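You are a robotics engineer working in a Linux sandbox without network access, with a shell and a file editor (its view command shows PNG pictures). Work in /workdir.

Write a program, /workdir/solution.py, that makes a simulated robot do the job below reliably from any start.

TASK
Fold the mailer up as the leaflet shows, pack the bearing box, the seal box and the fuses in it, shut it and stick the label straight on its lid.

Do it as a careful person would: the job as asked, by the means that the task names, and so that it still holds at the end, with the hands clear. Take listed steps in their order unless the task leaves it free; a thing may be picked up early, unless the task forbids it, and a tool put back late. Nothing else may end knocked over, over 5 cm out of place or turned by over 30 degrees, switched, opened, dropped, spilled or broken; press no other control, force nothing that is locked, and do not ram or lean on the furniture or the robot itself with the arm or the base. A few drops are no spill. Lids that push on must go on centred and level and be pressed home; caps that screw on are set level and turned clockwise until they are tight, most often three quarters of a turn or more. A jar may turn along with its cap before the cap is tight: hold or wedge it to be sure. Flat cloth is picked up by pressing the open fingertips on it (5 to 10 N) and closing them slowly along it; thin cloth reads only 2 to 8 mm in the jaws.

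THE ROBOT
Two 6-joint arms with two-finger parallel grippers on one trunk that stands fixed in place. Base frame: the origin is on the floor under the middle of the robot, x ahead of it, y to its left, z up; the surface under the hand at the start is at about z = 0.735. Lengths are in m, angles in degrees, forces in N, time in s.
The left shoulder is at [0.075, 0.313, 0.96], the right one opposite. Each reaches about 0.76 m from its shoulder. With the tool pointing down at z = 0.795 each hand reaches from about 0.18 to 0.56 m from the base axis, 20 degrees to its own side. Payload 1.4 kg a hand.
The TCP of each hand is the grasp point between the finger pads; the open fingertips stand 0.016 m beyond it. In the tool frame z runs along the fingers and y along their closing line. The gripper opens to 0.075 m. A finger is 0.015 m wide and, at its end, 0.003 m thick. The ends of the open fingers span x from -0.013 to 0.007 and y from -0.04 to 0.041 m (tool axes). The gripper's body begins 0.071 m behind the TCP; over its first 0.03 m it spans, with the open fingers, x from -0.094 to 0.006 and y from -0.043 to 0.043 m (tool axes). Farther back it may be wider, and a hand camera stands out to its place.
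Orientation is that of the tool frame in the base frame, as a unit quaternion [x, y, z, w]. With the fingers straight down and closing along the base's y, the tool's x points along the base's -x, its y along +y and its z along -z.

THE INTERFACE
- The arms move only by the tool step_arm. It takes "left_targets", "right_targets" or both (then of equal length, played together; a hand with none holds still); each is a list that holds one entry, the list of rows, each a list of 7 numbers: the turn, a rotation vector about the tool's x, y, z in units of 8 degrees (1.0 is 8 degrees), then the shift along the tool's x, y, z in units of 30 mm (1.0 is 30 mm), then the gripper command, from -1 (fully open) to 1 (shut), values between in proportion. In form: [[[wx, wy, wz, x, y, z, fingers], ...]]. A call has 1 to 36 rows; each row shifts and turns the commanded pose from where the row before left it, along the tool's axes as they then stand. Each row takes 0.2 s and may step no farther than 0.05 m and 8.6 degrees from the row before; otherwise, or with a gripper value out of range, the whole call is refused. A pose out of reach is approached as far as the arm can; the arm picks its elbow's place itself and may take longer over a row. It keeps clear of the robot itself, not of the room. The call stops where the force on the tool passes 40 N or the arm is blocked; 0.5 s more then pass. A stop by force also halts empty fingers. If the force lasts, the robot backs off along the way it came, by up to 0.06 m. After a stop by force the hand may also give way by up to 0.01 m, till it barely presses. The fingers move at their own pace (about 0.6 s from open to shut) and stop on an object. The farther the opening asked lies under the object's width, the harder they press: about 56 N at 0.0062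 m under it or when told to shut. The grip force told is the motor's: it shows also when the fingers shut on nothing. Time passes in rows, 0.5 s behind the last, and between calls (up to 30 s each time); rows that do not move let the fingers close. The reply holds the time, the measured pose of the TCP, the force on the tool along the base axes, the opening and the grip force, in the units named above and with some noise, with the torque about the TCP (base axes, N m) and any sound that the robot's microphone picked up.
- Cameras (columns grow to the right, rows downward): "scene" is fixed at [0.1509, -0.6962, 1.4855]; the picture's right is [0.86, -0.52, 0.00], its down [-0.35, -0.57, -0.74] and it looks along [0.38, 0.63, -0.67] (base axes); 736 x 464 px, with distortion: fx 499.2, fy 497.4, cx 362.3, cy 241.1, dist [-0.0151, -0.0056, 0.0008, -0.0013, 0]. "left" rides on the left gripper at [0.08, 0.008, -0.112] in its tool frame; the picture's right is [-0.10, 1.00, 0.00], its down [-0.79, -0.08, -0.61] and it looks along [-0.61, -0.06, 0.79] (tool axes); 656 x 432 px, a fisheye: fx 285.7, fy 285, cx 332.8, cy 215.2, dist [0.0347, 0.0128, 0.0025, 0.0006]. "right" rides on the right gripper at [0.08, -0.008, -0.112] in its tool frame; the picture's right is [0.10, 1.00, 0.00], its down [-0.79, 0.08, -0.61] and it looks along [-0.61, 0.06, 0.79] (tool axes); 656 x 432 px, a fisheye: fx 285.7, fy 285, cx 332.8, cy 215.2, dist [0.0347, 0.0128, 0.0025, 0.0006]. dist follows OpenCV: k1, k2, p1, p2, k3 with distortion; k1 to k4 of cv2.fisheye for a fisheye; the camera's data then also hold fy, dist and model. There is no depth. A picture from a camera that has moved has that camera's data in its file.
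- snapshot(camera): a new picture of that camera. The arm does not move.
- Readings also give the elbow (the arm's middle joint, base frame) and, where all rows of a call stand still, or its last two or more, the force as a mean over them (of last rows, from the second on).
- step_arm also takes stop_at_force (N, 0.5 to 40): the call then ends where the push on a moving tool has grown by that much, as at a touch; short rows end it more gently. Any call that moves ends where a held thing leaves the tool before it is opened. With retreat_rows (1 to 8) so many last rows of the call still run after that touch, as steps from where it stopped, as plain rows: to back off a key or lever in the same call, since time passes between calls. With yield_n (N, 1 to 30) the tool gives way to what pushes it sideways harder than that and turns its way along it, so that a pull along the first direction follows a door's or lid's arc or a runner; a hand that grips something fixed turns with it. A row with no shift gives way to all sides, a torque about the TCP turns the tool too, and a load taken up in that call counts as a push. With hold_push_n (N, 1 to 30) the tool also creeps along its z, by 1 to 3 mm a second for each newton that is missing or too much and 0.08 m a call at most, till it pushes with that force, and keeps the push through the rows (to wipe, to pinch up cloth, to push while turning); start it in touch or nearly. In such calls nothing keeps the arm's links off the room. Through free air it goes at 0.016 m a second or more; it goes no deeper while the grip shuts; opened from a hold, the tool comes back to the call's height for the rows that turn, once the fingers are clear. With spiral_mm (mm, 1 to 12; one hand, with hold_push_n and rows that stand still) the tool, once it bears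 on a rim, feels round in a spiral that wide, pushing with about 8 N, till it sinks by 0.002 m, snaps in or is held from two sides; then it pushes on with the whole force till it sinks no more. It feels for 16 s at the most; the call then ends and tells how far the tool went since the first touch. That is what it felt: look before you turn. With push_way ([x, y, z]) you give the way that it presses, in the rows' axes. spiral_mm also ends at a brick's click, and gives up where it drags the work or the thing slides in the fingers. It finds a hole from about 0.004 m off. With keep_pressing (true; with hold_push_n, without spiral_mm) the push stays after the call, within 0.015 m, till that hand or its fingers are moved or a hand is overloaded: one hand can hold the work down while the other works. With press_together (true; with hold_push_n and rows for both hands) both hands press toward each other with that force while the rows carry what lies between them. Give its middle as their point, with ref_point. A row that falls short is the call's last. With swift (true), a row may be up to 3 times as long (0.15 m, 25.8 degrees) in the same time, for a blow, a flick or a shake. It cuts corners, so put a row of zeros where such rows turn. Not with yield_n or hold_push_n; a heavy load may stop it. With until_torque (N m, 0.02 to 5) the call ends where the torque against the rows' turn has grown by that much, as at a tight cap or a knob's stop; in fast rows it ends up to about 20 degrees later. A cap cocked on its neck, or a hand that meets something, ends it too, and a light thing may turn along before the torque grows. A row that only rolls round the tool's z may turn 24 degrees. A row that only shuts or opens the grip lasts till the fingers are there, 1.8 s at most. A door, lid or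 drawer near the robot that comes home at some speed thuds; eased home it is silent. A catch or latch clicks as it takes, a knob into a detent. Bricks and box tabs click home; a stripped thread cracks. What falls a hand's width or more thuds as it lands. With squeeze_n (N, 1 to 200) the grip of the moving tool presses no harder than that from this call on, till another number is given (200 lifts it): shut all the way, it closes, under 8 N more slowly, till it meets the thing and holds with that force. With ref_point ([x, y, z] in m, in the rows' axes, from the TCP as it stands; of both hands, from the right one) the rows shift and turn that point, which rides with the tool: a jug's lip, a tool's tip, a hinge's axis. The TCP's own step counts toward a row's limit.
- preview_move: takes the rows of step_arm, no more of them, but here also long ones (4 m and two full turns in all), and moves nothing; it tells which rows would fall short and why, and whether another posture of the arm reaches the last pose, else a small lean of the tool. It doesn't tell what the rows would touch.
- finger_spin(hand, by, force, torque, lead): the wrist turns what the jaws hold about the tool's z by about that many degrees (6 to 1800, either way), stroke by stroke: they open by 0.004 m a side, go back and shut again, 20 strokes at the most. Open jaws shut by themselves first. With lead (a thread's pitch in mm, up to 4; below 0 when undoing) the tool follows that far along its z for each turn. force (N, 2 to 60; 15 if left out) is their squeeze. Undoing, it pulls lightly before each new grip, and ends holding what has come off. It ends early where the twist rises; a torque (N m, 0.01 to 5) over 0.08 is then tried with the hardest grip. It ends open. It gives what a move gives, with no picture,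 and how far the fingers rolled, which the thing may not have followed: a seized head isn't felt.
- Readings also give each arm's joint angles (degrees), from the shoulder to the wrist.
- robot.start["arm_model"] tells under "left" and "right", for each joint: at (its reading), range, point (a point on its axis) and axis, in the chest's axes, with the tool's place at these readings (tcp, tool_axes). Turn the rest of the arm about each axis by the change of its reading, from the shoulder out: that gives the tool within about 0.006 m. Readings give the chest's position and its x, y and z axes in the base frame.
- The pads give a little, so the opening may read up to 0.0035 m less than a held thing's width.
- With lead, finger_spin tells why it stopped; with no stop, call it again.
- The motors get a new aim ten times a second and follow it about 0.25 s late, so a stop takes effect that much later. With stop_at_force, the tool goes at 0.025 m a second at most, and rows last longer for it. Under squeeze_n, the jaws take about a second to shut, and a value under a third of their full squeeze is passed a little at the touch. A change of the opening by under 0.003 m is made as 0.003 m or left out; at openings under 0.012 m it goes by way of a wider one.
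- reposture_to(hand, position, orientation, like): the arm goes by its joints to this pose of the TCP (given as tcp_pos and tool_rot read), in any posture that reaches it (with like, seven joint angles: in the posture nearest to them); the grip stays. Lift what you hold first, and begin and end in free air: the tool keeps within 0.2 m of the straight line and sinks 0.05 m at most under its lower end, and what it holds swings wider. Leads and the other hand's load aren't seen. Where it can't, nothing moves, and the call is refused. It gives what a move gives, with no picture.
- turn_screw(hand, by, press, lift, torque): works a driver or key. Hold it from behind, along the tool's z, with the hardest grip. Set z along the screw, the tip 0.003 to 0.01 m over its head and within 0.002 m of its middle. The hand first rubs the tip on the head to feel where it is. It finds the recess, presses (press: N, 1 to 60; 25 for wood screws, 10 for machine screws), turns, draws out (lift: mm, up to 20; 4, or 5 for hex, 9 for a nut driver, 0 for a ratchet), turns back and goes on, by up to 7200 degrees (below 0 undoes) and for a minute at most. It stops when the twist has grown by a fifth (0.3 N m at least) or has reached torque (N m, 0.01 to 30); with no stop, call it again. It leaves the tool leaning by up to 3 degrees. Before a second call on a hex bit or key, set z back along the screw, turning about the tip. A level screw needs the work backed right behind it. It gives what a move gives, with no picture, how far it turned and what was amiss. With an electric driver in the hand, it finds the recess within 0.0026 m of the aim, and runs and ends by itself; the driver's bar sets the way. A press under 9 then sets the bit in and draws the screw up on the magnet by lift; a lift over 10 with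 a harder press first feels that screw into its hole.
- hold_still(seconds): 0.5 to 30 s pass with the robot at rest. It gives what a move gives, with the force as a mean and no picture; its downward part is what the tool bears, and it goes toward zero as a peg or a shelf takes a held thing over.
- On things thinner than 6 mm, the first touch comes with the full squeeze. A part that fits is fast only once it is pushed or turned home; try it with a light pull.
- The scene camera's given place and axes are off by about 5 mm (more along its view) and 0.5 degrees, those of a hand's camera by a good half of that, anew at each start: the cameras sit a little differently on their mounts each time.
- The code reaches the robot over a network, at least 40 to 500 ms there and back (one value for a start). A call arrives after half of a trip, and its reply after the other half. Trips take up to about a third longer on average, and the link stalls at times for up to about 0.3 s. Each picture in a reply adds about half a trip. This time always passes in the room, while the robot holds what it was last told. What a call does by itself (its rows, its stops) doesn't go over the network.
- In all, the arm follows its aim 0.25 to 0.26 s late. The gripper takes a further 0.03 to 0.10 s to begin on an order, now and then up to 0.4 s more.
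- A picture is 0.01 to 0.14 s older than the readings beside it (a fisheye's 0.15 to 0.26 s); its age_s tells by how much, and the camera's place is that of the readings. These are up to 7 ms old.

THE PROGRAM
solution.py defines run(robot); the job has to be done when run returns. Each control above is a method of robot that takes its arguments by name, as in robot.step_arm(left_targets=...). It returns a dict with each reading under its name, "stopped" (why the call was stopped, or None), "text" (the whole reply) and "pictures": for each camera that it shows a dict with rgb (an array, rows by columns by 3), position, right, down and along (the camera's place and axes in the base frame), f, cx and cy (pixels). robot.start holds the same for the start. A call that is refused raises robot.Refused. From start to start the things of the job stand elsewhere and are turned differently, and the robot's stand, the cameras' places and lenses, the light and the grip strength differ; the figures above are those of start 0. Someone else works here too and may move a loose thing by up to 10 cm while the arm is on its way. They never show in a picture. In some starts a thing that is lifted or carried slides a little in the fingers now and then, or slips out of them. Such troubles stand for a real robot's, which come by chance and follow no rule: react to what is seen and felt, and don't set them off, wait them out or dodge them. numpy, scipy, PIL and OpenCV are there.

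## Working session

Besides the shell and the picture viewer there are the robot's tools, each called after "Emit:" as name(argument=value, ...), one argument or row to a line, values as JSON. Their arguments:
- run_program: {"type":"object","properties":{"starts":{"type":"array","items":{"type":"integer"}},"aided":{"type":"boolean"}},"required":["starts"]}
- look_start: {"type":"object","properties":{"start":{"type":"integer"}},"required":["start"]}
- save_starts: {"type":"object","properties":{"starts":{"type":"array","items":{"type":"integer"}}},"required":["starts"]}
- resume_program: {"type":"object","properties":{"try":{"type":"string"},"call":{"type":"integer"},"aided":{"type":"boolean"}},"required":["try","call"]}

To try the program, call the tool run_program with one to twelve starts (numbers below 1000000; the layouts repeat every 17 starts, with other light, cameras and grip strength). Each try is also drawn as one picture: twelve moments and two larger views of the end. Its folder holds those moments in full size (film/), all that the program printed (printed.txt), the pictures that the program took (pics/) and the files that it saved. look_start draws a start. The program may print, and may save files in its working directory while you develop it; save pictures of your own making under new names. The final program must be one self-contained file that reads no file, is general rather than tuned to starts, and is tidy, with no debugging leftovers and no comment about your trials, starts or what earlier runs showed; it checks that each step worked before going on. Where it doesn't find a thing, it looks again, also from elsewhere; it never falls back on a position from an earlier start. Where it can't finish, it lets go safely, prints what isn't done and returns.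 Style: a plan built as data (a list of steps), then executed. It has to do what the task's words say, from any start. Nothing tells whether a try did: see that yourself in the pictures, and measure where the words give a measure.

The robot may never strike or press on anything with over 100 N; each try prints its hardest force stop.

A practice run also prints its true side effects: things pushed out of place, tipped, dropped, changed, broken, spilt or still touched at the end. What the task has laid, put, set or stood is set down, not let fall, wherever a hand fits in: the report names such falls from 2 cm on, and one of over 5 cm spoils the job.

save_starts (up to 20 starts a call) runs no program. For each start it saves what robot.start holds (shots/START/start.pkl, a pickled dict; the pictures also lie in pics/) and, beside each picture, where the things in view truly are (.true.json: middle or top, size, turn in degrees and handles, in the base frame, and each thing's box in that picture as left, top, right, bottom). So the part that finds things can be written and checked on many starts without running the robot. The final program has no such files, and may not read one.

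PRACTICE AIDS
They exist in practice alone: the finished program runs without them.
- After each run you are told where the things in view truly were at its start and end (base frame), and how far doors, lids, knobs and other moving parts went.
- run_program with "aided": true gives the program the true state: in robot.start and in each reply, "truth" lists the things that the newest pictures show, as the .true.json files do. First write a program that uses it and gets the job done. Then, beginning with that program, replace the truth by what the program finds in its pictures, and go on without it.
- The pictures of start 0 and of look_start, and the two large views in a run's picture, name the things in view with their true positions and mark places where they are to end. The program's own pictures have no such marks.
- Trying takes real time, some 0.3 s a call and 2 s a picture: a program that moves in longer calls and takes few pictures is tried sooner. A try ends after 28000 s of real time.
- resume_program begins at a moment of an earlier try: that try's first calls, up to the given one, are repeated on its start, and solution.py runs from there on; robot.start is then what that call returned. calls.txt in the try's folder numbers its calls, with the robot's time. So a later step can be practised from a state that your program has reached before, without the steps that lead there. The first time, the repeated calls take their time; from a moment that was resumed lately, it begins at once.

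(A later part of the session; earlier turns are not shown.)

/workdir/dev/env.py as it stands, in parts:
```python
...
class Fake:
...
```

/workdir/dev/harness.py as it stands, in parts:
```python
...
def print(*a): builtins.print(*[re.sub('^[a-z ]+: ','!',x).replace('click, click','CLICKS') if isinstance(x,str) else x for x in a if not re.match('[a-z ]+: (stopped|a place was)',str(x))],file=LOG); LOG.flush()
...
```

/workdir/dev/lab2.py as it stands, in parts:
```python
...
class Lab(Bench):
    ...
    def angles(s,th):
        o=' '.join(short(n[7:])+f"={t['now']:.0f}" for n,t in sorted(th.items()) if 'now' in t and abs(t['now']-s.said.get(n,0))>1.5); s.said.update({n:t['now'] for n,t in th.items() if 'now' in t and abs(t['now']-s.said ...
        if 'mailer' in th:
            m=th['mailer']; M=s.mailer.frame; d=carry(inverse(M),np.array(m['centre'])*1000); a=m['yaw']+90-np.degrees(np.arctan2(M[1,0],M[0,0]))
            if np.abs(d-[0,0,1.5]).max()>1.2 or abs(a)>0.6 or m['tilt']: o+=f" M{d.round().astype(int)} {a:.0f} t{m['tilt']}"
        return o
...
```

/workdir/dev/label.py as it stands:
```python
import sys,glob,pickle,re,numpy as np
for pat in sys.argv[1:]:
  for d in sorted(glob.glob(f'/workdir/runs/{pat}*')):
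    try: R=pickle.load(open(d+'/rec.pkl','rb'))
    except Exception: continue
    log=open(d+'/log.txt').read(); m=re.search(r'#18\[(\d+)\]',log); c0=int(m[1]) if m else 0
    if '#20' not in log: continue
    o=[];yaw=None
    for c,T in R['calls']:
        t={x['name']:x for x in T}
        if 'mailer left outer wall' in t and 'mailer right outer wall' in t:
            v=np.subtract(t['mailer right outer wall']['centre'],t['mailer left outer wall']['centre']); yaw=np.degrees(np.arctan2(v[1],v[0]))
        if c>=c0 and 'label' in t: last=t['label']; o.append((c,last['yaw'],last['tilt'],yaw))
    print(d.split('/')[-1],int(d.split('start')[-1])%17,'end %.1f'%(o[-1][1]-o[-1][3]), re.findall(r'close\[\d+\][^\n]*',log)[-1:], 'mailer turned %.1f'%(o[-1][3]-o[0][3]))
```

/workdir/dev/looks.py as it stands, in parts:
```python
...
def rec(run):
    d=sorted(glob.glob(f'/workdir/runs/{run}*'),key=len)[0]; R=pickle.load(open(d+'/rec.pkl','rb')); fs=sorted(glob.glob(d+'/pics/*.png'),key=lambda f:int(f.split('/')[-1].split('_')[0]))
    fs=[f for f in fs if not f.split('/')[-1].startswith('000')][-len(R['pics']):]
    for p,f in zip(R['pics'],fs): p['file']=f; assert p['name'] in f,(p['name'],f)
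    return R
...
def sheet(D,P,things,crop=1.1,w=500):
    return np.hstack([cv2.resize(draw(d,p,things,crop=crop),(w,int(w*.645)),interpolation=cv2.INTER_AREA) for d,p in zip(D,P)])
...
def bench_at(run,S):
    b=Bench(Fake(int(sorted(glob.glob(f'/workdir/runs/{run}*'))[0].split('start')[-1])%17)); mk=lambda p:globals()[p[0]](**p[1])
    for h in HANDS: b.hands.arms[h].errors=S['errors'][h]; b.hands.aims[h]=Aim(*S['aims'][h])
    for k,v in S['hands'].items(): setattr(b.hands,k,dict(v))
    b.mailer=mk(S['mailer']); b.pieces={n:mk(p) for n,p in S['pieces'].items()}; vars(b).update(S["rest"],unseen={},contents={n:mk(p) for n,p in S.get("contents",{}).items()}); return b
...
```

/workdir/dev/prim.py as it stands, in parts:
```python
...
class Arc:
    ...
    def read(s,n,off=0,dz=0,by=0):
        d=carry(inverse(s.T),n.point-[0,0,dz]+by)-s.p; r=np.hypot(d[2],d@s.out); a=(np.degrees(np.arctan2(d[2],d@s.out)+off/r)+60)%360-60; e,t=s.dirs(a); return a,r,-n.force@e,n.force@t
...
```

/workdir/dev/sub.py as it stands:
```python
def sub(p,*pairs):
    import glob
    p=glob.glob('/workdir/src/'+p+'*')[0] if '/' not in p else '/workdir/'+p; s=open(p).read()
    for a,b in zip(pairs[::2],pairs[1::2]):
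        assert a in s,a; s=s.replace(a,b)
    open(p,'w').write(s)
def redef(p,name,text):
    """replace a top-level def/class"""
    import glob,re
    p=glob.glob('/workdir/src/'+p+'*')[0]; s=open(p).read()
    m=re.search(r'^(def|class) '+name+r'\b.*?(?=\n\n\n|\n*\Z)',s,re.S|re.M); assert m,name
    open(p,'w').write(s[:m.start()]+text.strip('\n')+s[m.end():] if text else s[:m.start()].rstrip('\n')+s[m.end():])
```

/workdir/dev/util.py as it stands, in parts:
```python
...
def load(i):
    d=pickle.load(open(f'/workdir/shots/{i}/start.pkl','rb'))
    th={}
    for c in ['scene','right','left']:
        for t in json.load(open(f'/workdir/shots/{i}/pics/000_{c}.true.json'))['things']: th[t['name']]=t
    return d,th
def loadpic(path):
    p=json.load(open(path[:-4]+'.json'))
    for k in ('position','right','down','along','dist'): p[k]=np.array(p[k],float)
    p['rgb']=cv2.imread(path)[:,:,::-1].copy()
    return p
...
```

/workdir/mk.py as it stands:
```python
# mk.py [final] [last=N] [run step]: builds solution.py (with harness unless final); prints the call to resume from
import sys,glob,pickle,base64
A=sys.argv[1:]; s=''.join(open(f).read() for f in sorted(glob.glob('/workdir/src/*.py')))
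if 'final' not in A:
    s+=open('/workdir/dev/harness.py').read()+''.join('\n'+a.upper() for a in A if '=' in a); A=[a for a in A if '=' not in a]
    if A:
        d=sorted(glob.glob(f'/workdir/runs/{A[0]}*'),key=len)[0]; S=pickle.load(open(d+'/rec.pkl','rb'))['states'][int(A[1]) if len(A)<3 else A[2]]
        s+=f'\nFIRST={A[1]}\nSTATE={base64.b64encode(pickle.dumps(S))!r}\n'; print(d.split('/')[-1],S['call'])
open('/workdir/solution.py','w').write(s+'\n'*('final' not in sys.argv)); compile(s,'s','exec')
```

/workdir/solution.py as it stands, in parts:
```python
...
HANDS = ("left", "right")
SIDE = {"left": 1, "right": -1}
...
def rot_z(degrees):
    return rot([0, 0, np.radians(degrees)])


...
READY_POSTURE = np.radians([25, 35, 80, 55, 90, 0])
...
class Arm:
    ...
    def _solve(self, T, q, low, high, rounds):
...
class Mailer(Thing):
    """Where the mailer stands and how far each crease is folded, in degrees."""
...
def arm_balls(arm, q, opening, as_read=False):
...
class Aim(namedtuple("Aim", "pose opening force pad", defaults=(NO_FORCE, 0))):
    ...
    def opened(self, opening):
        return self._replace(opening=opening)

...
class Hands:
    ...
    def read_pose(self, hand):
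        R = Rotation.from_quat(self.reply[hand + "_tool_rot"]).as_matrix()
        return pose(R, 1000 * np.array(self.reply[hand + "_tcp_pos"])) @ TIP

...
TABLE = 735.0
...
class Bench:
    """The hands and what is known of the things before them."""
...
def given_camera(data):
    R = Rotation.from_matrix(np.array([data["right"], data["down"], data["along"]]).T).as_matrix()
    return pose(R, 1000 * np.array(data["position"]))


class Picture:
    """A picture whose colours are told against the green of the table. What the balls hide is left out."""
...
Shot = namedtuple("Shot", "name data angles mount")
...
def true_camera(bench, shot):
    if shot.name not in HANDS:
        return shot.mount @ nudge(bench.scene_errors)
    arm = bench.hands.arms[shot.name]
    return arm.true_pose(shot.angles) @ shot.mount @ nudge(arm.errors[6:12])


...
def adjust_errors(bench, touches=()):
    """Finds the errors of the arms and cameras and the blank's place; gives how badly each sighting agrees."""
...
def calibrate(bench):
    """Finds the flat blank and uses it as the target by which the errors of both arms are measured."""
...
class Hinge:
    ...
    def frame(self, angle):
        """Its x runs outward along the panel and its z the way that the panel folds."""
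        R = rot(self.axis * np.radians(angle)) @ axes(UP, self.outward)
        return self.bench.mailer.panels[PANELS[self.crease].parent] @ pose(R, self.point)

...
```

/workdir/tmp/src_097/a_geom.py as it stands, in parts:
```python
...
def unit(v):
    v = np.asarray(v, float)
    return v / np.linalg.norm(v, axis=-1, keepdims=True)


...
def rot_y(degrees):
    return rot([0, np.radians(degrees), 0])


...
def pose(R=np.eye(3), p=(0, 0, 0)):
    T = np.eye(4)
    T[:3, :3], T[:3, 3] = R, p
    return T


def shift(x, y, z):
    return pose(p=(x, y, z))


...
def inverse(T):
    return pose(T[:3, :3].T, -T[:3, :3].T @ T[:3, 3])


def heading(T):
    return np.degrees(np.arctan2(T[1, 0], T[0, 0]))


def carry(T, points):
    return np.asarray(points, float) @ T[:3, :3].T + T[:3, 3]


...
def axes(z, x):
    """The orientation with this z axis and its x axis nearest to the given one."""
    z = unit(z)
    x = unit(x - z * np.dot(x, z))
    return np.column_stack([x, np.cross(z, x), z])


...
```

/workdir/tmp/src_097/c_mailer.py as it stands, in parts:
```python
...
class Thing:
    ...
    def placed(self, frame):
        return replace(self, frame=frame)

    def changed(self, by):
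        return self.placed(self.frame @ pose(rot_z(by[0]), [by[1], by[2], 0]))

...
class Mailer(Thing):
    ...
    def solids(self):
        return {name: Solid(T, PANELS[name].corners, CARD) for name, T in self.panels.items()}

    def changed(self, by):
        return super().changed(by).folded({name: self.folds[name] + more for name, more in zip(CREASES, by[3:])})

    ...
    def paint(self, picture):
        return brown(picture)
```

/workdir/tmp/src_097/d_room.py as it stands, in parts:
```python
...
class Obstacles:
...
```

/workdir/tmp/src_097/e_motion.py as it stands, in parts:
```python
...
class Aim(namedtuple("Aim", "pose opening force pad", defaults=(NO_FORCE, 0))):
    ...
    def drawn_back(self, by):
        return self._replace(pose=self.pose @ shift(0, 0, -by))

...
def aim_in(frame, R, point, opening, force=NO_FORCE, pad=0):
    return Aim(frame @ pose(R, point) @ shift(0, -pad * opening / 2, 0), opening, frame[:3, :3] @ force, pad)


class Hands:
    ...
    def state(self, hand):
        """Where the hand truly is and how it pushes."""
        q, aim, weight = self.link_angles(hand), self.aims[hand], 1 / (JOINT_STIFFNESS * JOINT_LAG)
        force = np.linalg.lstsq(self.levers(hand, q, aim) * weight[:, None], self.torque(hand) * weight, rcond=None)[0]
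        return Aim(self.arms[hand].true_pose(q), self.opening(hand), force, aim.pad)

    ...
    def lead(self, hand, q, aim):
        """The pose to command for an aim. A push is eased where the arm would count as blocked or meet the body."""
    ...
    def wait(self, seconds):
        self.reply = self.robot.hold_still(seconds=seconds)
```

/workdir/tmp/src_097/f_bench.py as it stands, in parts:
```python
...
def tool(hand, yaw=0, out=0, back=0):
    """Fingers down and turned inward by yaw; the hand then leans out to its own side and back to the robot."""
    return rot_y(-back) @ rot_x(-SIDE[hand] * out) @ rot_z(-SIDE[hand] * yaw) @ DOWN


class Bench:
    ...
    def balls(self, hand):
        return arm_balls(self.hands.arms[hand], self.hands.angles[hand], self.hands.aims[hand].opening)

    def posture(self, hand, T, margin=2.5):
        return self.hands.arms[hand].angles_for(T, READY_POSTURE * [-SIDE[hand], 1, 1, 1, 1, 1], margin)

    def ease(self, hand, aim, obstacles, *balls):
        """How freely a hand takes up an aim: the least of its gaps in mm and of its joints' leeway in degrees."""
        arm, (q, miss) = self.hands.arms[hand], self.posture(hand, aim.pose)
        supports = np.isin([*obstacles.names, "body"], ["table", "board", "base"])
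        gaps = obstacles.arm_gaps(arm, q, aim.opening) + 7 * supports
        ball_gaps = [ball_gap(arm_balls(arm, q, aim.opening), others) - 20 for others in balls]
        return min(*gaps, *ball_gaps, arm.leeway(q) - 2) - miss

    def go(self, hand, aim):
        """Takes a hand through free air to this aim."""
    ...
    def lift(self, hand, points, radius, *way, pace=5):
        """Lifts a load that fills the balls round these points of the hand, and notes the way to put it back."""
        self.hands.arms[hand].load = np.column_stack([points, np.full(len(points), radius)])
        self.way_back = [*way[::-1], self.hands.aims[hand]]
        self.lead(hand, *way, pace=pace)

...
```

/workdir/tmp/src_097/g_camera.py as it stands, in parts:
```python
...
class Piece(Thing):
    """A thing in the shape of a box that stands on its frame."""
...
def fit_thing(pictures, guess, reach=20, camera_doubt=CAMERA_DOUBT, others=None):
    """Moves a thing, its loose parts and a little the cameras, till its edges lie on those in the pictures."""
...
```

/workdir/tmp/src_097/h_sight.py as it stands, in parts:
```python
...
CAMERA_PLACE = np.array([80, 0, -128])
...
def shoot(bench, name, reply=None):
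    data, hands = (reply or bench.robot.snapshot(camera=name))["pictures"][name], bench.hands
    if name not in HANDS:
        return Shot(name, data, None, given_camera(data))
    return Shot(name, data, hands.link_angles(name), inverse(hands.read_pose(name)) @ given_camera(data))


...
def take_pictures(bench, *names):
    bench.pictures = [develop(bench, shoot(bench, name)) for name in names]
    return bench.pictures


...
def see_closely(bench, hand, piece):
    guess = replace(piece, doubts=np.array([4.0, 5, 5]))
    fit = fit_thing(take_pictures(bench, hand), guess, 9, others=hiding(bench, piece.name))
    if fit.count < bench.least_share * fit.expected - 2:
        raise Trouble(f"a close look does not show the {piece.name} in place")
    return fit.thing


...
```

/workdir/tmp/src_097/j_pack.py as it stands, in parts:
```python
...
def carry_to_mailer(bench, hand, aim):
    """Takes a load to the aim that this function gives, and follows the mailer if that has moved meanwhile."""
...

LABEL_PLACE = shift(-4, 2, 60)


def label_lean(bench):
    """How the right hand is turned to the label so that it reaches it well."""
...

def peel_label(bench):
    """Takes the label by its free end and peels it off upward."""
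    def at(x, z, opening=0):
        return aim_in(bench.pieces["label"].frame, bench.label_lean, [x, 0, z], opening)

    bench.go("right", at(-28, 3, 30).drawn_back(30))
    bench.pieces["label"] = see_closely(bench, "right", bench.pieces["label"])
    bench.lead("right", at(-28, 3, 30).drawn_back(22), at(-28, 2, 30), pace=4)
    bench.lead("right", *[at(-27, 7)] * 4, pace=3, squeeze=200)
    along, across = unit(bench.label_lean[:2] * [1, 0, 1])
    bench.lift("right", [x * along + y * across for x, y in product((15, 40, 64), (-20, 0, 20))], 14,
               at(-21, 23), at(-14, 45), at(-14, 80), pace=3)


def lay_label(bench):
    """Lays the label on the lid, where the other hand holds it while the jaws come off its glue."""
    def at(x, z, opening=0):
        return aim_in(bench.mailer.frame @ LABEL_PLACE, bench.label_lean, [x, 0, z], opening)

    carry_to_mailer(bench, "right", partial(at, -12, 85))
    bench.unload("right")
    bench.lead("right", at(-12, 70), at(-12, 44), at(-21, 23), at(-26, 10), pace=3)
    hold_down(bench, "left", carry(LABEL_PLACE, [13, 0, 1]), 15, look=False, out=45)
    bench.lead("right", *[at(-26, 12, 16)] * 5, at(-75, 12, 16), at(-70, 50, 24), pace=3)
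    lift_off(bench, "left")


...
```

View /workdir/tmp/m.png

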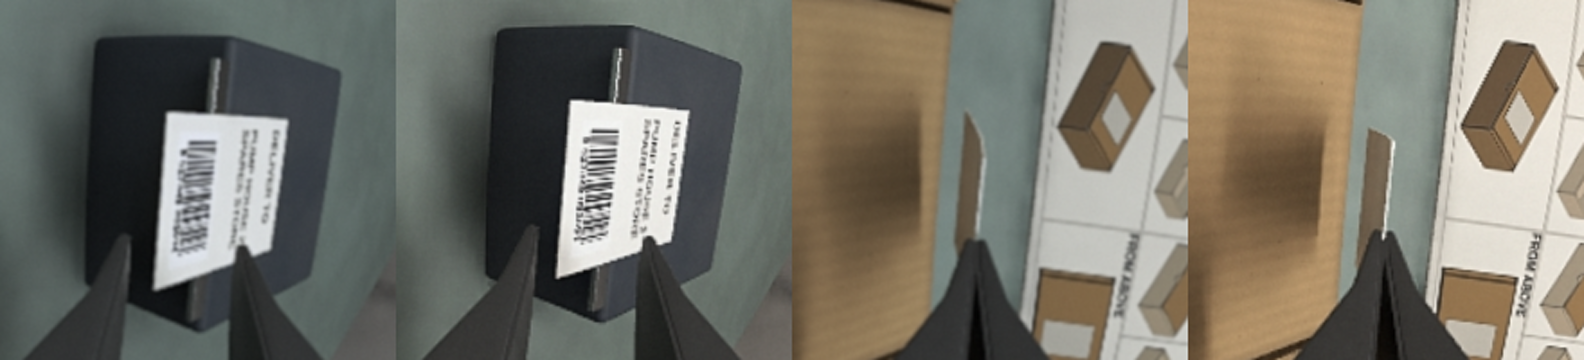

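```bash
cd /workdir && ls -l --time-style=full-iso runs/098_start315 dev/label.py | cut -c23-; python - <<'E'
import sys; sys.path.insert(0,'dev')
from sub import sub, redef
redef('j_','peel_label','''def label_in_jaws(bench):
    """The frame of the label, in that of the hand, if it sits in the jaws as it was taken."""
    along = unit(bench.label_lean[0] * [1, 0, 1])
    return pose(axes([0, bench.label_lean[2, 1], 0], along), 32 * along)


def peel_label(bench):
    """Takes the label by its free end and peels it off upward."""
    def at(x, z, opening=0):
        return aim_in(bench.pieces["label"].frame, bench.label_lean, [x, 0, z], opening)

    bench.go("right", at(-28, 3, 30).drawn_back(30))
    bench.pieces["label"] = see_closely(bench, "right", bench.pieces["label"])
    bench.lead("right", at(-28, 3, 30).drawn_back(22), at(-28, 2, 30), pace=4)
    bench.lead("right", *[at(-27, 7)] * 4, pace=3, squeeze=200)
    bench.lift("right", carry(label_in_jaws(bench), list(product((-17, 8, 32), (-20, 0, 20), [0]))), 14,
               at(-21, 23), at(-14, 45), at(-14, 80), pace=3)


def over_lid(bench, x, z, opening=0, slip=np.eye(4)):
    """An aim of the hand with the label, which makes up for the label's slip in the jaws."""
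    aim = aim_in(bench.mailer.frame @ LABEL_PLACE, bench.label_lean, [x, 0, z], opening)
    return aim._replace(pose=aim.pose @ inverse(slip))


def label_slip(bench):
    """How the label has turned in the jaws, as the other hand sees it from above."""
    bench.go("right", over_lid(bench, -12, 85))
    for view in LABEL_VIEWS:
        with suppress(Trouble):
            R = tool("left", *view)
            bench.go("left", bench.aim(R, [45, 0, 340] - R @ CAMERA_PLACE))
            bench.hands.wait(0.5)
            held = bench.hands.state("right").pose
            guess = Piece(held @ label_in_jaws(bench), "label", doubts=np.array([10.0, 8, 8]))
            fit = fit_thing(take_pictures(bench, "left"), guess, 14)
            print("LABEL", view, fit.share, fit.count, heading(inverse(guess.frame) @ fit.thing.frame), (inverse(guess.frame) @ fit.thing.frame)[:3, 3])
    return np.eye(4)
''')
sub('j_','''LABEL_PLACE = shift(-4, 2, 60)
''','''LABEL_PLACE = shift(-4, 2, 60)
LABEL_VIEWS = ((0, 0, 0),)
''','''def lay_label(bench):''','''def lay_label(bench, slip=np.eye(4)):''','''    def at(x, z, opening=0):
        return aim_in(bench.mailer.frame @ LABEL_PLACE, bench.label_lean, [x, 0, z], opening)

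    carry_to_mailer(bench, "right"''','''    at = partial(over_lid, bench, slip=slip)
    carry_to_mailer(bench, "right"''','''    peel_label(bench)
    lay_label(bench)''','''    peel_label(bench)
    lay_label(bench, label_slip(bench))''')
E
grep -n "def axes" -A6 src/a_geom.py; cat > tmp/tview.py <<'E'
import sys; sys.argv=sys.argv[:1]
exec(open('/workdir/dev/looks.py').read())
Bs=[]
for dd in sorted(glob.glob('runs/095*')+glob.glob('runs/091*'))[::3]+['runs/095_start213']:
    R=pickle.load(open(dd+'/rec.pkl','rb'))
    if 20 in R['states']:
        b=bench_at(dd[5:],R['states'][20]); a=over_lid(b,-12,85); b.hands.angles['right']=b.posture('right',a.pose)[0]; b.hands.aims['right']=a; Bs.append(b)
print(len(Bs))
out=[]
for eye in ([45,0,340],[45,0,300],[80,0,280],[45,60,320]):
  for v in product((-60,-30,0,30,60,90,120),(0,15,30,45),(-15,0,15,30,45)):
    R=tool('left',*v); d=R.T@(np.array([9,2,120])-eye); look=unit([-0.61,-0.06,0.79]); down=unit([-.79,-.08,-.61])
    vert=np.degrees(np.arctan2(d@down,d@look)); off=np.degrees(np.arccos(unit(d)@look))
    if not -32<vert<25 or off>48 or (vert>-8 and off<28): continue
    e=min(b.ease('left',b.aim(R,eye-R@CAMERA_PLACE),Obstacles(b.solids()),b.balls('right')) for b in Bs)
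    out.append((round(e),eye,v,round(vert),round(off)))
for o in sorted(out,reverse=True)[:30]: print(o)
E
python tmp/tview.py
```

```text
nt  893 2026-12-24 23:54:01.969856407 +0000 dev/label.py



nt   13076 1970-01-01 00:00:00.000000000 +0000 calls.txt
nt    4096 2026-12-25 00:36:10.477393713 +0000 film
nt 1467259 1970-01-01 00:00:00.000000000 +0000 film.png
nt    4096 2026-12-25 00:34:55.972833246 +0000 pics
nt     768 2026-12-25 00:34:55.985390571 +0000 printed.txt
nt     326 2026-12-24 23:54:48.866915651 +0000 solution.py
108:def axes(z, x):
109-    """The orientation with this z axis and its x axis nearest to the given one."""
110-    z = unit(z)
111-    x = unit(x - z * np.dot(x, z))
112-    return np.column_stack([x, np.cross(z, x), z])
113-
114-
8
(20, [45, 60, 320], (-60, 45, 15), -30, 45)
(14, [45, 60, 320], (-60, 45, 0), -19, 31)
(8, [45, 60, 320], (-60, 45, -15), -11, 17)
(8, [45, 0, 300], (-60, 30, 15), -29, 47)
(7, [45, 0, 300], (-60, 45, 0), -4, 35)
(5, [45, 0, 340], (-60, 45, 15), -13, 47)
(3, [45, 0, 340], (-60, 45, 0), -3, 33)
(0, [45, 60, 320], (-60, 30, -15), -23, 24)
(-4, [45, 0, 300], (-60, 30, 0), -19, 32)
(-6, [45, 0, 340], (-60, 30, 15), -28, 45)
(-10, [80, 0, 280], (-60, 45, 0), -13, 47)
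(-10, [80, 0, 280], (-60, 45, -15), -3, 33)
(-11, [45, 0, 340], (-60, 30, 0), -17, 30)
(-17, [45, 60, 320], (120, 15, 30), -9, 29)
(-19, [45, 60, 320], (-30, 45, -15), -20, 31)
(-20, [80, 0, 280], (-60, 30, 0), -27, 45)
(-25, [80, 0, 280], (-60, 30, -15), -17, 30)
(-26, [45, 0, 340], (-60, 30, -15), -9, 15)
(-28, [45, 0, 300], (-60, 15, -15), -23, 24)
(-30, [45, 60, 320], (90, 15, 30), -28, 46)
(-30, [45, 0, 300], (-30, 45, -15), -11, 40)
(-33, [45, 60, 320], (120, 30, 45), -2, 42)
(-33, [45, 0, 300], (-60, 30, -15), -10, 17)
(-35, [45, 0, 340], (-30, 45, -15), -9, 38)
(-36, [45, 60, 320], (120, 30, 30), -19, 40)
(-36, [45, 0, 340], (-60, 15, 0), -30, 34)
(-36, [45, 0, 340], (-60, 15, -15), -22, 22)
(-38, [45, 60, 320], (120, 15, 45), 6, 35)
(-38, [45, 60, 320], (120, 0, 45), 14, 32)
(-40, [45, 0, 300], (-60, 15, 0), -32, 36)
```

```bash
cd /workdir && sed -n 1,104p src/b_arm.py; cat dev/cal.py | head -30; cat dev/env.py | head -40; grep -n "def link_angles" -A8 src/e_motion.py;  grep -n "def take_readings" -A12 src/e_motion.py; grep -n "def read_pose" -A5 src/e_motion.py; ls runs/097_start315/pics/*.png | head -50 | xargs -n1 basename | tr '\n' ' '
```

```text
# ---------------------------------------------------------------- the arms

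JOINTS = [0, 1, 3, 4, 5, 6]
TIP = shift(0, 0, 16)
FULL_OPENING = 75.0
NO_BALLS = np.zeros((0, 4))
LINK_MASSES = np.array([1.4, 1.0, 0.47, 0.4, 0.75])
JOINT_FLEX = np.radians([0, 0.04, 0.0, 0.29, 0.26, 0])
JOINT_PLAY = np.radians([0, 0, 0, 0.09, 0.07, 0])
JOINT_BACKLASH = np.radians([0.13, 0.02, 0, 0.01, 0.02, 0.02])
JOINT_LAG = np.radians([0.14, 0.35, 0.2, 0.32, 0.27, 0.22])
JOINT_STIFFNESS = 1000 * np.array([80, 80, 80, 10.5, 10, 10])
LOAD_FLEX = np.radians([0.035, 0.035, 0.035, 0.28, 0.28, 0.28]) / 1000
STRAIGHT_ELBOW = np.radians(18)
READY_POSTURE = np.radians([25, 35, 80, 55, 90, 0])
# The errors of an arm: joint offsets, then turn and shift of its camera, then of its base.
ERROR_MEAN = np.r_[np.zeros(12), np.radians([0, -0.9, 0]), 0, 0, 0]
ERROR_SPREAD = np.r_[np.radians([0.6, 0.5, 0.5, 4, 3, 4]), [0.005] * 3, [2.2] * 3,
                     np.radians([0.3, 0.4, 0.1]), 14, 8, 6]


def cross(a, b):
    return a[..., [1, 2, 0]] * b[..., [2, 0, 1]] - a[..., [2, 0, 1]] * b[..., [1, 2, 0]]


def damped_step(J, miss):
    return np.linalg.solve(J.T @ J + (30 + 0.02 * miss @ miss) * np.eye(6), J.T @ miss)


class Arm:
    """Kinematics of one arm, as its motors read it and as it truly stands."""

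    def __init__(self, start, name):
        model = start["arm_model"][name]
        chest = pose(np.array(start["chest axes"]).T, 1000 * np.array(start["chest position"]))
        self.name = name
        self.at = np.radians(model["at"])[JOINTS]
        self.limits = np.radians(model["range"])[JOINTS]
        self.limits[2, 0] = max(self.limits[2, 0], STRAIGHT_ELBOW)
        self.points = carry(chest, 1000 * np.array(model["point"])[JOINTS])
        self.axes = unit(np.array(model["axis"])[JOINTS] @ chest[:3, :3].T)
        tool = chest @ pose(np.array(model["tool_axes"]).T, 1000 * np.array(model["tcp"]))
        self.tool = pose(Rotation.from_matrix(tool[:3, :3]).as_matrix(), tool[:3, 3]) @ TIP
        self.errors = ERROR_MEAN.copy()
        self.load = NO_BALLS

    def chain(self, q):
        """The fingertip pose, the joint axes and points on them at these joint angles."""
        R, t = np.eye(3), np.zeros(3)
        joint_axes, points = np.empty((6, 3)), np.empty((6, 3))
        for i in range(6):
            joint_axes[i], points[i] = R @ self.axes[i], R @ self.points[i] + t
            R = R @ rot(self.axes[i] * (q[i] - self.at[i]))
            t = points[i] - R @ self.points[i]
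        return pose(R, t) @ self.tool, joint_axes, points

    def sag(self, q):
        T, joint_axes, p = self.chain(q)
        centres = np.array([(p[1] + p[2]) / 2, (p[2] + p[3]) / 2, (p[3] + p[4]) / 2, p[5], carry(T, [-44, 0, -101])])
        moments = np.array([LINK_MASSES[max(j - 1, 0):] @ (centres[max(j - 1, 0):] - p[j]) for j in range(6)])
        torque = 0.00981 * (joint_axes[:, 1] * moments[:, 0] - joint_axes[:, 0] * moments[:, 1])
        return JOINT_FLEX * torque + JOINT_PLAY * np.tanh(torque / 0.05)

    def base(self, errors):
        foot = pose(p=self.points[0])
        return foot @ nudge(errors[12:]) @ inverse(foot)

    def true_pose(self, q):
        return self.base(self.errors) @ self.chain(q + self.errors[:6] + self.sag(q))[0]

    def leeway(self, q):
        """Degrees left to the nearest joint stop."""
        return np.degrees(np.minimum(q - self.limits[:, 0], self.limits[:, 1] - q).min())

    def _solve(self, T, q, low, high, rounds):
        for _ in range(rounds):
            F, joint_axes, points = self.chain(q)
            miss = np.concatenate([T[:3, 3] - F[:3, 3], 200 * rotvec(T[:3, :3] @ F[:3, :3].T)])
            if miss @ miss < 1e-4:
                break
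            J = np.hstack([cross(joint_axes, F[:3, 3] - points), 200 * joint_axes]).T
            step = damped_step(J, miss)
            if (at_stop := np.where(step < 0, q <= low, q >= high)).any():
                step = damped_step(J * ~at_stop, miss)
            if np.abs(step).max() < 1e-6:
                break
            q = np.clip(q + step * min(1, 0.4 / np.abs(step).max()), low, high)
        return q, np.sqrt(miss @ miss)

    def read_angles(self, T, q):
        """The joint angles at which the motors read this fingertip pose."""
        return self._solve(T, q, -np.pi, np.pi, 8)[0]

    def angles_for(self, T, q, margin=2.5, rounds=25):
        """Joint readings near q that truly put the fingertips at T, and by how much they miss."""
        goal = inverse(self.base(self.errors)) @ T
        low, high = self.limits[:, 0] + np.radians(margin), self.limits[:, 1] - np.radians(margin)
        for _ in range(2):
            extra = self.errors[:6] + self.sag(q)
            q, miss = self._solve(goal, q + extra, low + extra, high + extra, rounds)
            q = q - extra
        return q, miss
# cal.py runs: offline calibration + survey from recorded pictures
import sys; A=sys.argv[1:]; sys.argv[1:]=[]
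exec(open('/workdir/dev/looks.py').read())
def one(run):
    global picture_blank,find_piece
    R=rec(run); b=layout(int(run.split('start')[1])%17); tr=dict(b.pieces); b.pieces={}; T=b.mailer.frame; Q=R['pics'][:19]; D=[loadpic(p['file']) for p in Q]; o=[run]
    views=[(Shot(p['name'],d,p['angles'],p['mount']),Picture(d,p['camera'],np.float64(p['balls']))) for d,p in zip(D,Q)]
    def picture_blank(b):
        b.mailer=Mailer(TABLE_MIDDLE)
        for i,v in enumerate(views):
            if s:=sight_blank(b,*v,400,180): b.mailer=Mailer(on_table(true_camera(b,v[0])@inverse(s.place))); o.append(f'first{i}'); break
        return views
    calibrate(b); o.append(f'n={len(b.sightings)} miss {adjust_errors(b).max():.1f} {np.round((inverse(T)@b.mailer.frame)[:2,3])}')
    def find_piece(bench,guess,reach,turn,least=0.7):
        f=spot_piece(bench.pictures,guess,reach,turn); o.append(short(guess.name)+' %.2f/%d %s;'%(f.share,f.count,np.round(f.thing.frame[:2,3]-tr[guess.name].frame[:2,3]))); bench.pieces[guess.name]=f.thing; return f.thing
    survey(b); return ' '.join(o)+f' {b.table_edge}'
from multiprocessing import get_context
with get_context('fork').Pool(2) as p:
    for o in p.imap(one,A): print(o)
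import sys,pickle,glob,json
sys.path.insert(0,'/workdir/dev')
from util import load,loadpic,runpics
for f in sorted(glob.glob('/workdir/src/*.py')): exec(compile(open(f).read(),f,'exec'))
np.set_printoptions(precision=2,suppress=True,linewidth=180)
def truth(r): return {t['name']:t for t in r.get('truth',[])}
def readpose(l,h): return pose(Rotation.from_quat(l[h+'_tool_rot']).as_matrix(),1000*np.array(l[h+'_tcp_pos']))@TIP
from mont import mont
def draw(data,p,things,camera=None,crop=0):
    im=cv2.resize(data['rgb'][:,:,::-1],None,fx=2,fy=2,interpolation=cv2.INTER_CUBIC); camera=p.camera if camera is None else camera
    im[cv2.resize(p.clear,None,fx=2,fy=2)<0.5]//=2; allp=[]
    for t in things:
        e=visible_edges(t,camera[:3,3]); px=p.project(e.points,camera)*2+0.5; allp.append(px)
        for q,o in zip(px,e.outline): cv2.circle(im,tuple(np.int32(q.clip(-999,9999)*16)),20,(0,0,255) if o else (255,80,0),-1,cv2.LINE_AA,4)
    if crop:
        px=np.vstack(allp).clip(0,im.shape[1::-1]); c=(px.min(0)+px.max(0))/2; w=max(np.ptp(px[:,0]),np.ptp(px[:,1])/.645)*crop+20; im=cv2.getRectSubPix(im,(int(w),int(w*.645)),tuple(c))
    return im
LEAF=[(720,-125,-5),(655,-146,-13),(623,-61,16),(654,13,-4),(708,7,6),(780,7,0),(790,-157,1),(653,29,-18),(646,-99,1),(680,-147,2),(843,-45,-12),(763,-149,2),(694,-107,-12),(685,-88,6),(684,16,9),(655,-176,8),(740,-43,-14)]
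class Fake:
    Refused=Exception
    def __init__(s,i): s.start,s.th=load(i)
def layout(i):
    """a bench with the true layout"""
    b=Bench(Fake(i)); th=b.robot.th; c=lambda n:1000*np.array(th[n]['centre'][:2]); P=lambda n,z,a=0:pose(rot_z(th[n]['yaw']+a),[*c(n),z])
    b.mailer=Mailer(P('mailer',TABLE,90)); b.unseen={}; b.table_edge={5:275,6:275,11:275,10:330}.get(i,LEAF[i][0]-500)
    for n in ITEMS: b.pieces[n]=Piece(P(n,TABLE+9),n)
    d=c('fuses')-c('seal box'); b.pieces['board']=Piece(pose(rot_z(np.degrees(np.arctan2(d[1],d[0]))+90),[*c('seal box'),TABLE]),'board')
    b.pieces['label']=Piece(P('label',810,90),'label'); b.pieces['feeder']=Piece(P('label',TABLE,90)@shift(43,0,0),'feeder')
    b.pieces['leaflet']=Leaflet(pose(rot_z(LEAF[i][2]),[*LEAF[i][:2],TABLE]),'leaflet')
    b.label_lean=label_lean(b); return b
81:    def link_angles(self, hand):
82-        return self.read_angles(hand) - self.give(hand, self.torque(hand))
83-
84-    def state(self, hand):
85-        """Where the hand truly is and how it pushes."""
86-        q, aim, weight = self.link_angles(hand), self.aims[hand], 1 / (JOINT_STIFFNESS * JOINT_LAG)
87-        force = np.linalg.lstsq(self.levers(hand, q, aim) * weight[:, None], self.torque(hand) * weight, rcond=None)[0]
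88-        return Aim(self.arms[hand].true_pose(q), self.opening(hand), force, aim.pad)
89-
71:    def take_readings(self, hand):
72-        self.command[hand], self.angles[hand] = self.read_pose(hand), self.read_angles(hand)
73-        opening = self.aims[hand].opening if hand in self.aims else self.opening(hand)
74-        self.aims[hand] = Aim(self.arms[hand].true_pose(self.angles[hand]), opening)
75-
76-    def torque(self, hand):
77-        q = self.read_angles(hand)
78-        commanded = self.arms[hand].read_angles(self.command[hand], q)
79-        return JOINT_STIFFNESS * (commanded - q - JOINT_LAG * self.heading[hand])
80-
81-    def link_angles(self, hand):
82-        return self.read_angles(hand) - self.give(hand, self.torque(hand))
83-
61:    def read_pose(self, hand):
62-        R = Rotation.from_quat(self.reply[hand + "_tool_rot"]).as_matrix()
63-        return pose(R, 1000 * np.array(self.reply[hand + "_tcp_pos"])) @ TIP
64-
65-    def read_angles(self, hand):
66-        return self.arms[hand].read_angles(self.read_pose(hand), np.radians(self.reply[hand + "_joint angles"])[JOINTS])
000_left.png 000_right.png 000_scene.png 006_scene.png 007_left.png 008_right.png 012_left.png 016_left.png 020_left.png 024_left.png 028_left.png 032_left.png 036_left.png 040_left.png 046_right.png 050_right.png 054_right.png 058_right.png 062_right.png 066_right.png 070_right.png 073_right.png 086_left.png 088_right.png 098_scene.png 099_left.png 100_right.png 102_left.png 103_right.png 107_right.png 119_scene.png 120_left.png 121_right.png 123_left.png 124_right.png 128_right.png 151_scene.png 152_left.png 153_right.png 155_left.png 156_right.png 160_right.png 179_scene.png 180_left.png 181_right.png 183_left.png 184_right.png 187_right.png 206_scene.png 207_left.png 
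```

Emit:
save_starts(
  starts=[315],
)

```text
shots/315: start.pkl, pics/000_scene.true.json, pics/000_right.true.json, pics/000_left.true.json
```

```bash
cd /workdir && cat > tmp/cal315.py <<'E'
import sys,os; sys.argv[1:]=[]
exec(open('/workdir/dev/looks.py').read())
b=Bench(Fake(315)); S=pickle.load(open('runs/095_start213/rec.pkl','rb'))['states'][20]
mounts={h:inverse(b.hands.read_pose(h))@given_camera(b.robot.start['pictures'][h]) for h in HANDS}
views=[]; Q={}
fs=sorted(glob.glob('runs/097_start315/pics/*.png'))[3:22]
for f in fs[1:]+fs[:1]:
    d=loadpic(f); n=f.split('_')[-1][:-4]
    if n=='scene': shot=Shot(n,d,None,given_camera(d)); q=Q
    else:
        arm=b.hands.arms[n]; a,miss=arm._solve(given_camera(d)@inverse(mounts[n]),READY_POSTURE*[-SIDE[n],1,1,1,1,1],*arm.limits.T,60)
        shot=Shot(n,d,a,mounts[n]); Q.setdefault(n,a); q={**Q,n:a}
    views.append((shot,Picture(d,true_camera(b,shot),np.vstack([arm_balls(b.hands.arms[h],q[h],0) for h in q]))))
def picture_blank(b):
    b.mailer=Mailer(pose(rot_z(-24),[339,-245,TABLE])); return views
calibrate(b); print(len(b.sightings),adjust_errors(b).max(),b.mailer.frame[:2,3],heading(b.mailer.frame))
off=b.mailer.frame[:3,3]-[339,-245,TABLE]
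S['errors']={h:b.hands.arms[h].errors for h in HANDS}; S['rest']['scene_errors']=b.scene_errors; S['call']=614; S['rest']['off']=shift(*off)
S['mailer'][1]['frame']=pose(rot_z(1.2),off+[432,-96.5,TABLE])
os.makedirs('runs/x315',exist_ok=True); pickle.dump(dict(states={19:S}),open('runs/x315/rec.pkl','wb'))
E
python tmp/cal315.py && python - <<'E'
import sys; sys.path.insert(0,'dev')
from sub import sub, redef
redef('j_','label_slip','''def label_slip(bench):
    """How the label has turned in the jaws, as the other hand's camera sees it from above."""
    bench.go("right", over_lid(bench, -12, 85))
    obstacles = Obstacles(bench.solids())
    views = [bench.aim(R, [45, 30, 310] - R @ CAMERA_PLACE)
             for R in (tool("left", -60, *lean) for lean in product((35, 45), (-5, 5, 15)))]
    with suppress(Trouble):
        bench.go("left", max(views, key=lambda aim: bench.ease("left", aim, obstacles, bench.balls("right"))))
        bench.hands.wait(0.5)
        seat = label_in_jaws(bench)
        guess = Piece(bench.hands.state("right").pose @ seat, "label", doubts=np.array([10.0, 8, 8]))
        fit = fit_thing(take_pictures(bench, "left"), guess, 14)
        print("LABEL", fit.share, fit.count, heading(inverse(guess.frame) @ fit.thing.frame), (inverse(guess.frame) @ fit.thing.frame)[:3, 3])
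        if fit.share > 0.6 and fit.count > 15:
            return seat @ inverse(guess.frame) @ fit.thing.frame @ inverse(seat)
    return np.eye(4)
''')
sub('j_','''LABEL_VIEWS = ((0, 0, 0),)
''','')
E
python mk.py x315 19 && cat >> solution.py <<'E'
def peel_label(bench):
    bench.hands.aims['right']=bench.hands.aims['right'].opened(0)
    bench.hands.arms['right'].load=np.column_stack([carry(label_in_jaws(bench), list(product((-17, 8, 32), (-20, 0, 20), [0]))),[14]*9])
def make_room(*a): pass
E
```

```text
18 3.3642913480283294 [ 338.49 -241.12] -23.760197226029497
x315 614
```

Emit:
resume_program(
  try="097_start315",
  call=614,
  aided=true,
)

```text
start 315: the program ran to its end; ended at 1710 s after 30 calls; force stops 0; side effects: none; picture: runs/100_start315/film.png
truly, at the start (base frame, m): mailer middle [0.339, -0.245, 0.736], turned -114.0 degrees; bearing box middle [0.48, 0.079, 0.753], turned -15.0 degrees; mailer inside top [0.343, -0.247, 0.738], turned -114.0 degrees; seal box middle [0.519, 0.156, 0.758], turned -26.0 degrees; fuses middle [0.558, 0.232, 0.755], turned -16.0 degrees; label middle [0.373, -0.547, 0.81], turned -118.0 degrees; mailer front wall middle [0.261, -0.211, 0.736], turned to 0.0 degrees (shut 90.0, open 0.0); mailer back wall middle [0.418, -0.279, 0.736], turned to -0.0 degrees (shut 90.0, open 0.0); mailer left outer wall middle [0.388, -0.133, 0.736], turned to -0.0 degrees (shut 90.0, open 0.0); mailer left front ear middle [0.308, -0.106, 0.736], turned to -0.0 degrees (shut 90.0, open 0.0); mailer right outer wall middle [0.29, -0.357, 0.736], turned to -0.0 degrees (shut 90.0, open 0.0); mailer right front ear middle [0.216, -0.316, 0.736], turned to -0.0 degrees (shut 90.0, open 0.0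); mailer left wall top middle [0.401, -0.103, 0.736], turned to 0.0 degrees (shut 90.0, open 0.0); mailer left back ear middle [0.462, -0.174, 0.736], turned to 0.0 degrees (shut 90.0, open 0.0); mailer right back ear middle [0.37, -0.384, 0.736], turned to 0.0 degrees (shut 90.0, open 0.0); mailer right wall top middle [0.277, -0.387, 0.736], turned to 0.0 degrees (shut 90.0, open 0.0)
truly, at the end (base frame, m): label middle [0.434, -0.089, 0.794], turned -84.0 degrees; mailer left wall top middle [0.43, -0.007, 0.795], turned to 81.5 degrees (shut 90.0, open 0.0); mailer right wall top middle [0.434, -0.187, 0.795], turned to 83.3 degrees (shut 90.0, open 0.0); spares board middle [0.519, 0.156, 0.739], turned -19.0 degrees; mailer left outer wall middle [0.43, -0.003, 0.766], turned to 89.6 degrees (shut 90.0, open 0.0); mailer right outer wall middle [0.434, -0.19, 0.766], turned to 89.6 degrees (shut 90.0, open 0.0); mailer left inner wall middle [0.43, -0.01, 0.767], turned to 97.7 degrees (shut 90.0, open 0.0); mailer right inner wall middle [0.434, -0.183, 0.767], turned to 95.9 degrees (shut 90.0, open 0.0); mailer left lid wing middle [0.43, -0.017, 0.771], turned to 96.4 degrees (shut 90.0, open 0.0); label feeder middle [0.41, -0.567, 0.772], turned -118.0 degrees; mailer lid middle [0.432, -0.097, 0.792], turned to 91.4 degrees (shut 90.0, open 0.0); mailer front wall middle [0.375, -0.098, 0.765], turned to 89.4 degrees (shut 90.0, open 0.0); mailer back wall middle [0.488, -0.095, 0.766], turned to 91.0 degrees (shut 90.0, open 0.0)
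truly, parts that move: mailer front wall turns from 90 (shut) to 0 (open) degrees: 0 at the start, 0 to 89.4 on the way, 89.4 at the end; mailer back wall turns from 90 (shut) to 0 (open) degrees: -0 at the start, -0 to 91 on the way, 91 at the end; mailer left outer wall turns from 90 (shut) to 0 (open) degrees: -0 at the start, -0 to 89.6 on the way, 89.6 at the end; mailer left front ear turns from 90 (shut) to 0 (open) degrees: -0 at the start, -0 to 89.5 on the way, 89.5 at the end; mailer right outer wall turns from 90 (shut) to 0 (open) degrees: -0 at the start, -0 to 89.6 on the way, 89.6 at the end; mailer right front ear turns from 90 (shut) to 0 (open) degrees: -0 at the start, -0 to -0 on the way, -0 at the end; mailer left wall top turns from 90 (shut) to 0 (open) degrees: 0 at the start, 0 to 81.5 on the way, 81.5 at the end; mailer left back ear turns from 90 (shut) to 0 (open) degrees: 0 at the start, 0 to 0 on the way, 0 at the end
reached all cpu 3
```

```bash
cd /workdir; ./lg 100_start315 19 | cut -c1-150; ./tf 100_start315 600 700 LA | cut -c1-600; cat > tmp/tlab.py <<'E'
import sys; A=sys.argv[1:]; sys.argv[1:]=[]
exec(open('/workdir/dev/looks.py').read())
R=rec(A[0]); p=R['pics'][0]; d=loadpic(p['file']); P=Picture(d,p['camera'],np.float64(p['balls']))
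b=bench_at(A[0],R['states'][19]); g=Piece(over_lid(b,-12,83).pose@label_in_jaws(b),'label',doubts=np.array([10.,8,8]))
f=fit_thing([P],g,14); print(f.share,f.count,heading(inverse(g.frame)@f.thing.frame))
pa=np.uint8(255*g.paint(P).clip(0,1.8)/1.8); d2=dict(d,rgb=np.dstack([pa]*3))
cv2.imwrite('tmp/m.png',np.hstack([cv2.resize(d['rgb'][:,:,::-1],(500,322)),sheet([d,d2],[P,P],[f.thing],2.2)]))
E
python tmp/tlab.py 100_start315
```

```text
9
  [615] r-18,2,143 d-2,0,-2 F-1,0,1 w0.0 go
  [617] l121,-13,189 d1,-1,4 F0,0,-0 w0.0 go
BEL 1.0 6.0 7.587322540950801 [3.1 4.2 0. ]
  [624] r-29,4,74 d1,2,4 F1,1,-1 w0.0 lay_label
  [625] l9,2,79 d0,0,-2 F0,1,0 w0.0 go
  [626] l10,1,62 d1,-1,1 F0,0,-10 w0.0 hold_down
  [628] r-75,1,110 d-1,-1,0 F3,2,-2 w24.6 lay_label
  [629] l5,1,99 d-4,-1,-2 F0,1,1 w0.0 lift_off
  [630] r-55,-264,174 d0,1,-1 F0,0,1 w0.0 go
  [631] l-48,267,173 d0,1,-2 F0,0,-0 w0.0 go
9[634] @430,-92,1 
[615]441,-91,852,y7,t45 [616]442,-90,853,y7,t45 [617]442,-91,854,y7,t45 [624]437,-89,803,y7,t6 [625]437,-89,803,y6,t5 [626]437,-89,803,y6,t4 [627]434,-89,795,y6,t2 [639]434,-89,794,y6,t2 
1.0 6.0 7.633027886766448
```

View /workdir/tmp/m.png

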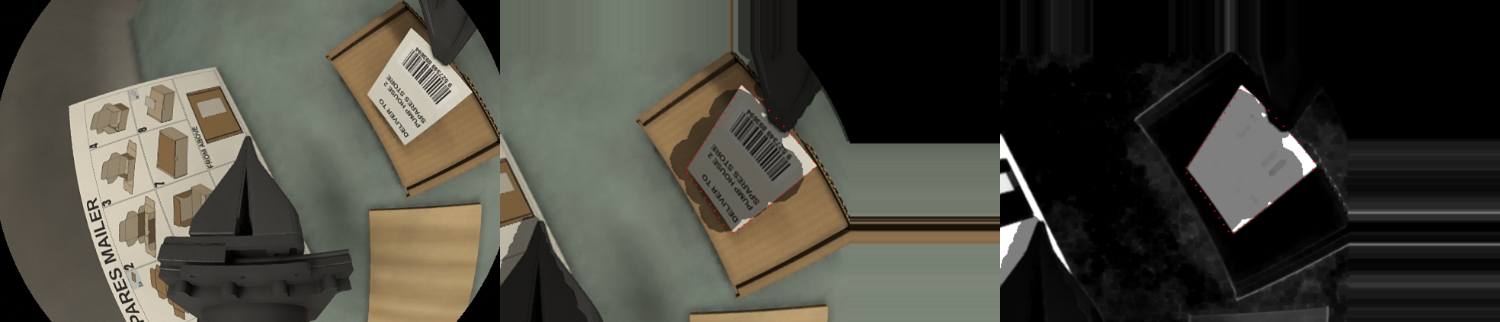

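```bash
cd /workdir && python - <<'E'
import sys; sys.path.insert(0,'dev')
from sub import sub, redef
redef('j_','label_slip','''def label_slip(bench):
    """How the label has slid and turned in the jaws, as the other hand's camera sees it from above."""
    obstacles, seat = Obstacles(bench.solids()), label_in_jaws(bench)
    leans = [tool("left", -60, 45, back) for back in (-12, 0, 12)]
    views = [bench.aim(R, [45, v, 315] - R @ CAMERA_PLACE) for R, v in product(leans, (30, 60))]
    with suppress(Trouble):
        bench.go("right", over_lid(bench, -12, 85))
        bench.go("left", max(views, key=lambda aim: bench.ease("left", aim, obstacles, bench.balls("right"))))
        bench.hands.wait(0.5)
        shot = shoot(bench, "left")
        guess = Piece(bench.hands.state("right").pose @ seat, "label", doubts=np.array([10.0, 8, 8]))
        fit = fit_thing([Picture(shot.data, true_camera(bench, shot), bench.balls("left"))], guess, 16)
        print("  LABEL", fit.share, fit.count, heading(inverse(guess.frame) @ fit.thing.frame), (inverse(guess.frame) @ fit.thing.frame)[:3, 3])
        if fit.count > 20:
            return seat @ inverse(guess.frame) @ fit.thing.frame @ inverse(seat)
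    return np.eye(4)
''')
E
cat >> tmp/tlab.py <<'E'
P=Picture(d,p['camera'],arm_balls(b.hands.arms['left'],p['angles'],0))
for tilt in (-3,0,3,6,9):
  for turn,y in ((0,0),(-12,-5),(22,8)):
    g2=g.placed(g.frame@shift(-32,0,0)@pose(rot_y(tilt))@shift(32,0,0)); f=fit_thing([P],g2.changed([turn,0,y]),16); D=inverse(g2.frame)@f.thing.frame; print(tilt,'%.2f %d %.1f'%(f.share,f.count,heading(D)),D[:2,3],end=' | ')
  print()
print(g.frame[:3,2], b.label_lean[:,1])
E
python tmp/tlab.py 100_start315
```

```text
1.0 6.0 7.633027886766448
-3 0.65 30 8.0 [2.77 2.72] | -3 0.65 30 8.0 [2.76 2.65] | -3 0.65 30 8.1 [2.76 2.88] | 
0 0.72 33 8.0 [2.57 2.58] | 0 0.72 33 8.0 [2.58 2.49] | 0 0.72 33 8.1 [2.53 2.8 ] | 
3 0.93 43 7.7 [1.73 2.68] | 3 0.93 43 7.6 [1.71 2.6 ] | 3 0.93 43 7.7 [1.7  2.86] | 
6 0.96 44 7.0 [0.36 2.7 ] | 6 0.96 44 7.0 [0.42 2.64] | 6 0.96 44 7.1 [0.08 2.8 ] | 
9 0.54 25 8.1 [8.2  3.81] | 9 0.57 26 7.6 [6.75 3.26] | 9 0.50 23 7.9 [13.34  7.76] | 
[0.64 0.01 0.77] [0.64 0.   0.77]
```

```bash
cd /workdir && python - <<'E'
import sys; sys.path.insert(0,'dev')
from sub import sub, redef
sub('j_','''LABEL_PLACE = shift(-4, 2, 60)
''','''LABEL_PLACE = shift(-4, 2, 60)
LABEL_DROOP = pose(rot_y(4), [0, 0, -2])
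''','''.pose @ seat, "label"''','''.pose @ seat @ LABEL_DROOP, "label"''')
E
python mk.py x315 19 && cat >> solution.py <<'E'
def peel_label(bench):
    bench.hands.aims['right']=bench.hands.aims['right'].opened(0)
    bench.hands.arms['right'].load=np.column_stack([carry(label_in_jaws(bench), list(product((-17, 8, 32), (-20, 0, 20), [0]))),[14]*9])
def make_room(*a): pass
E
```

```text
x315 614
```

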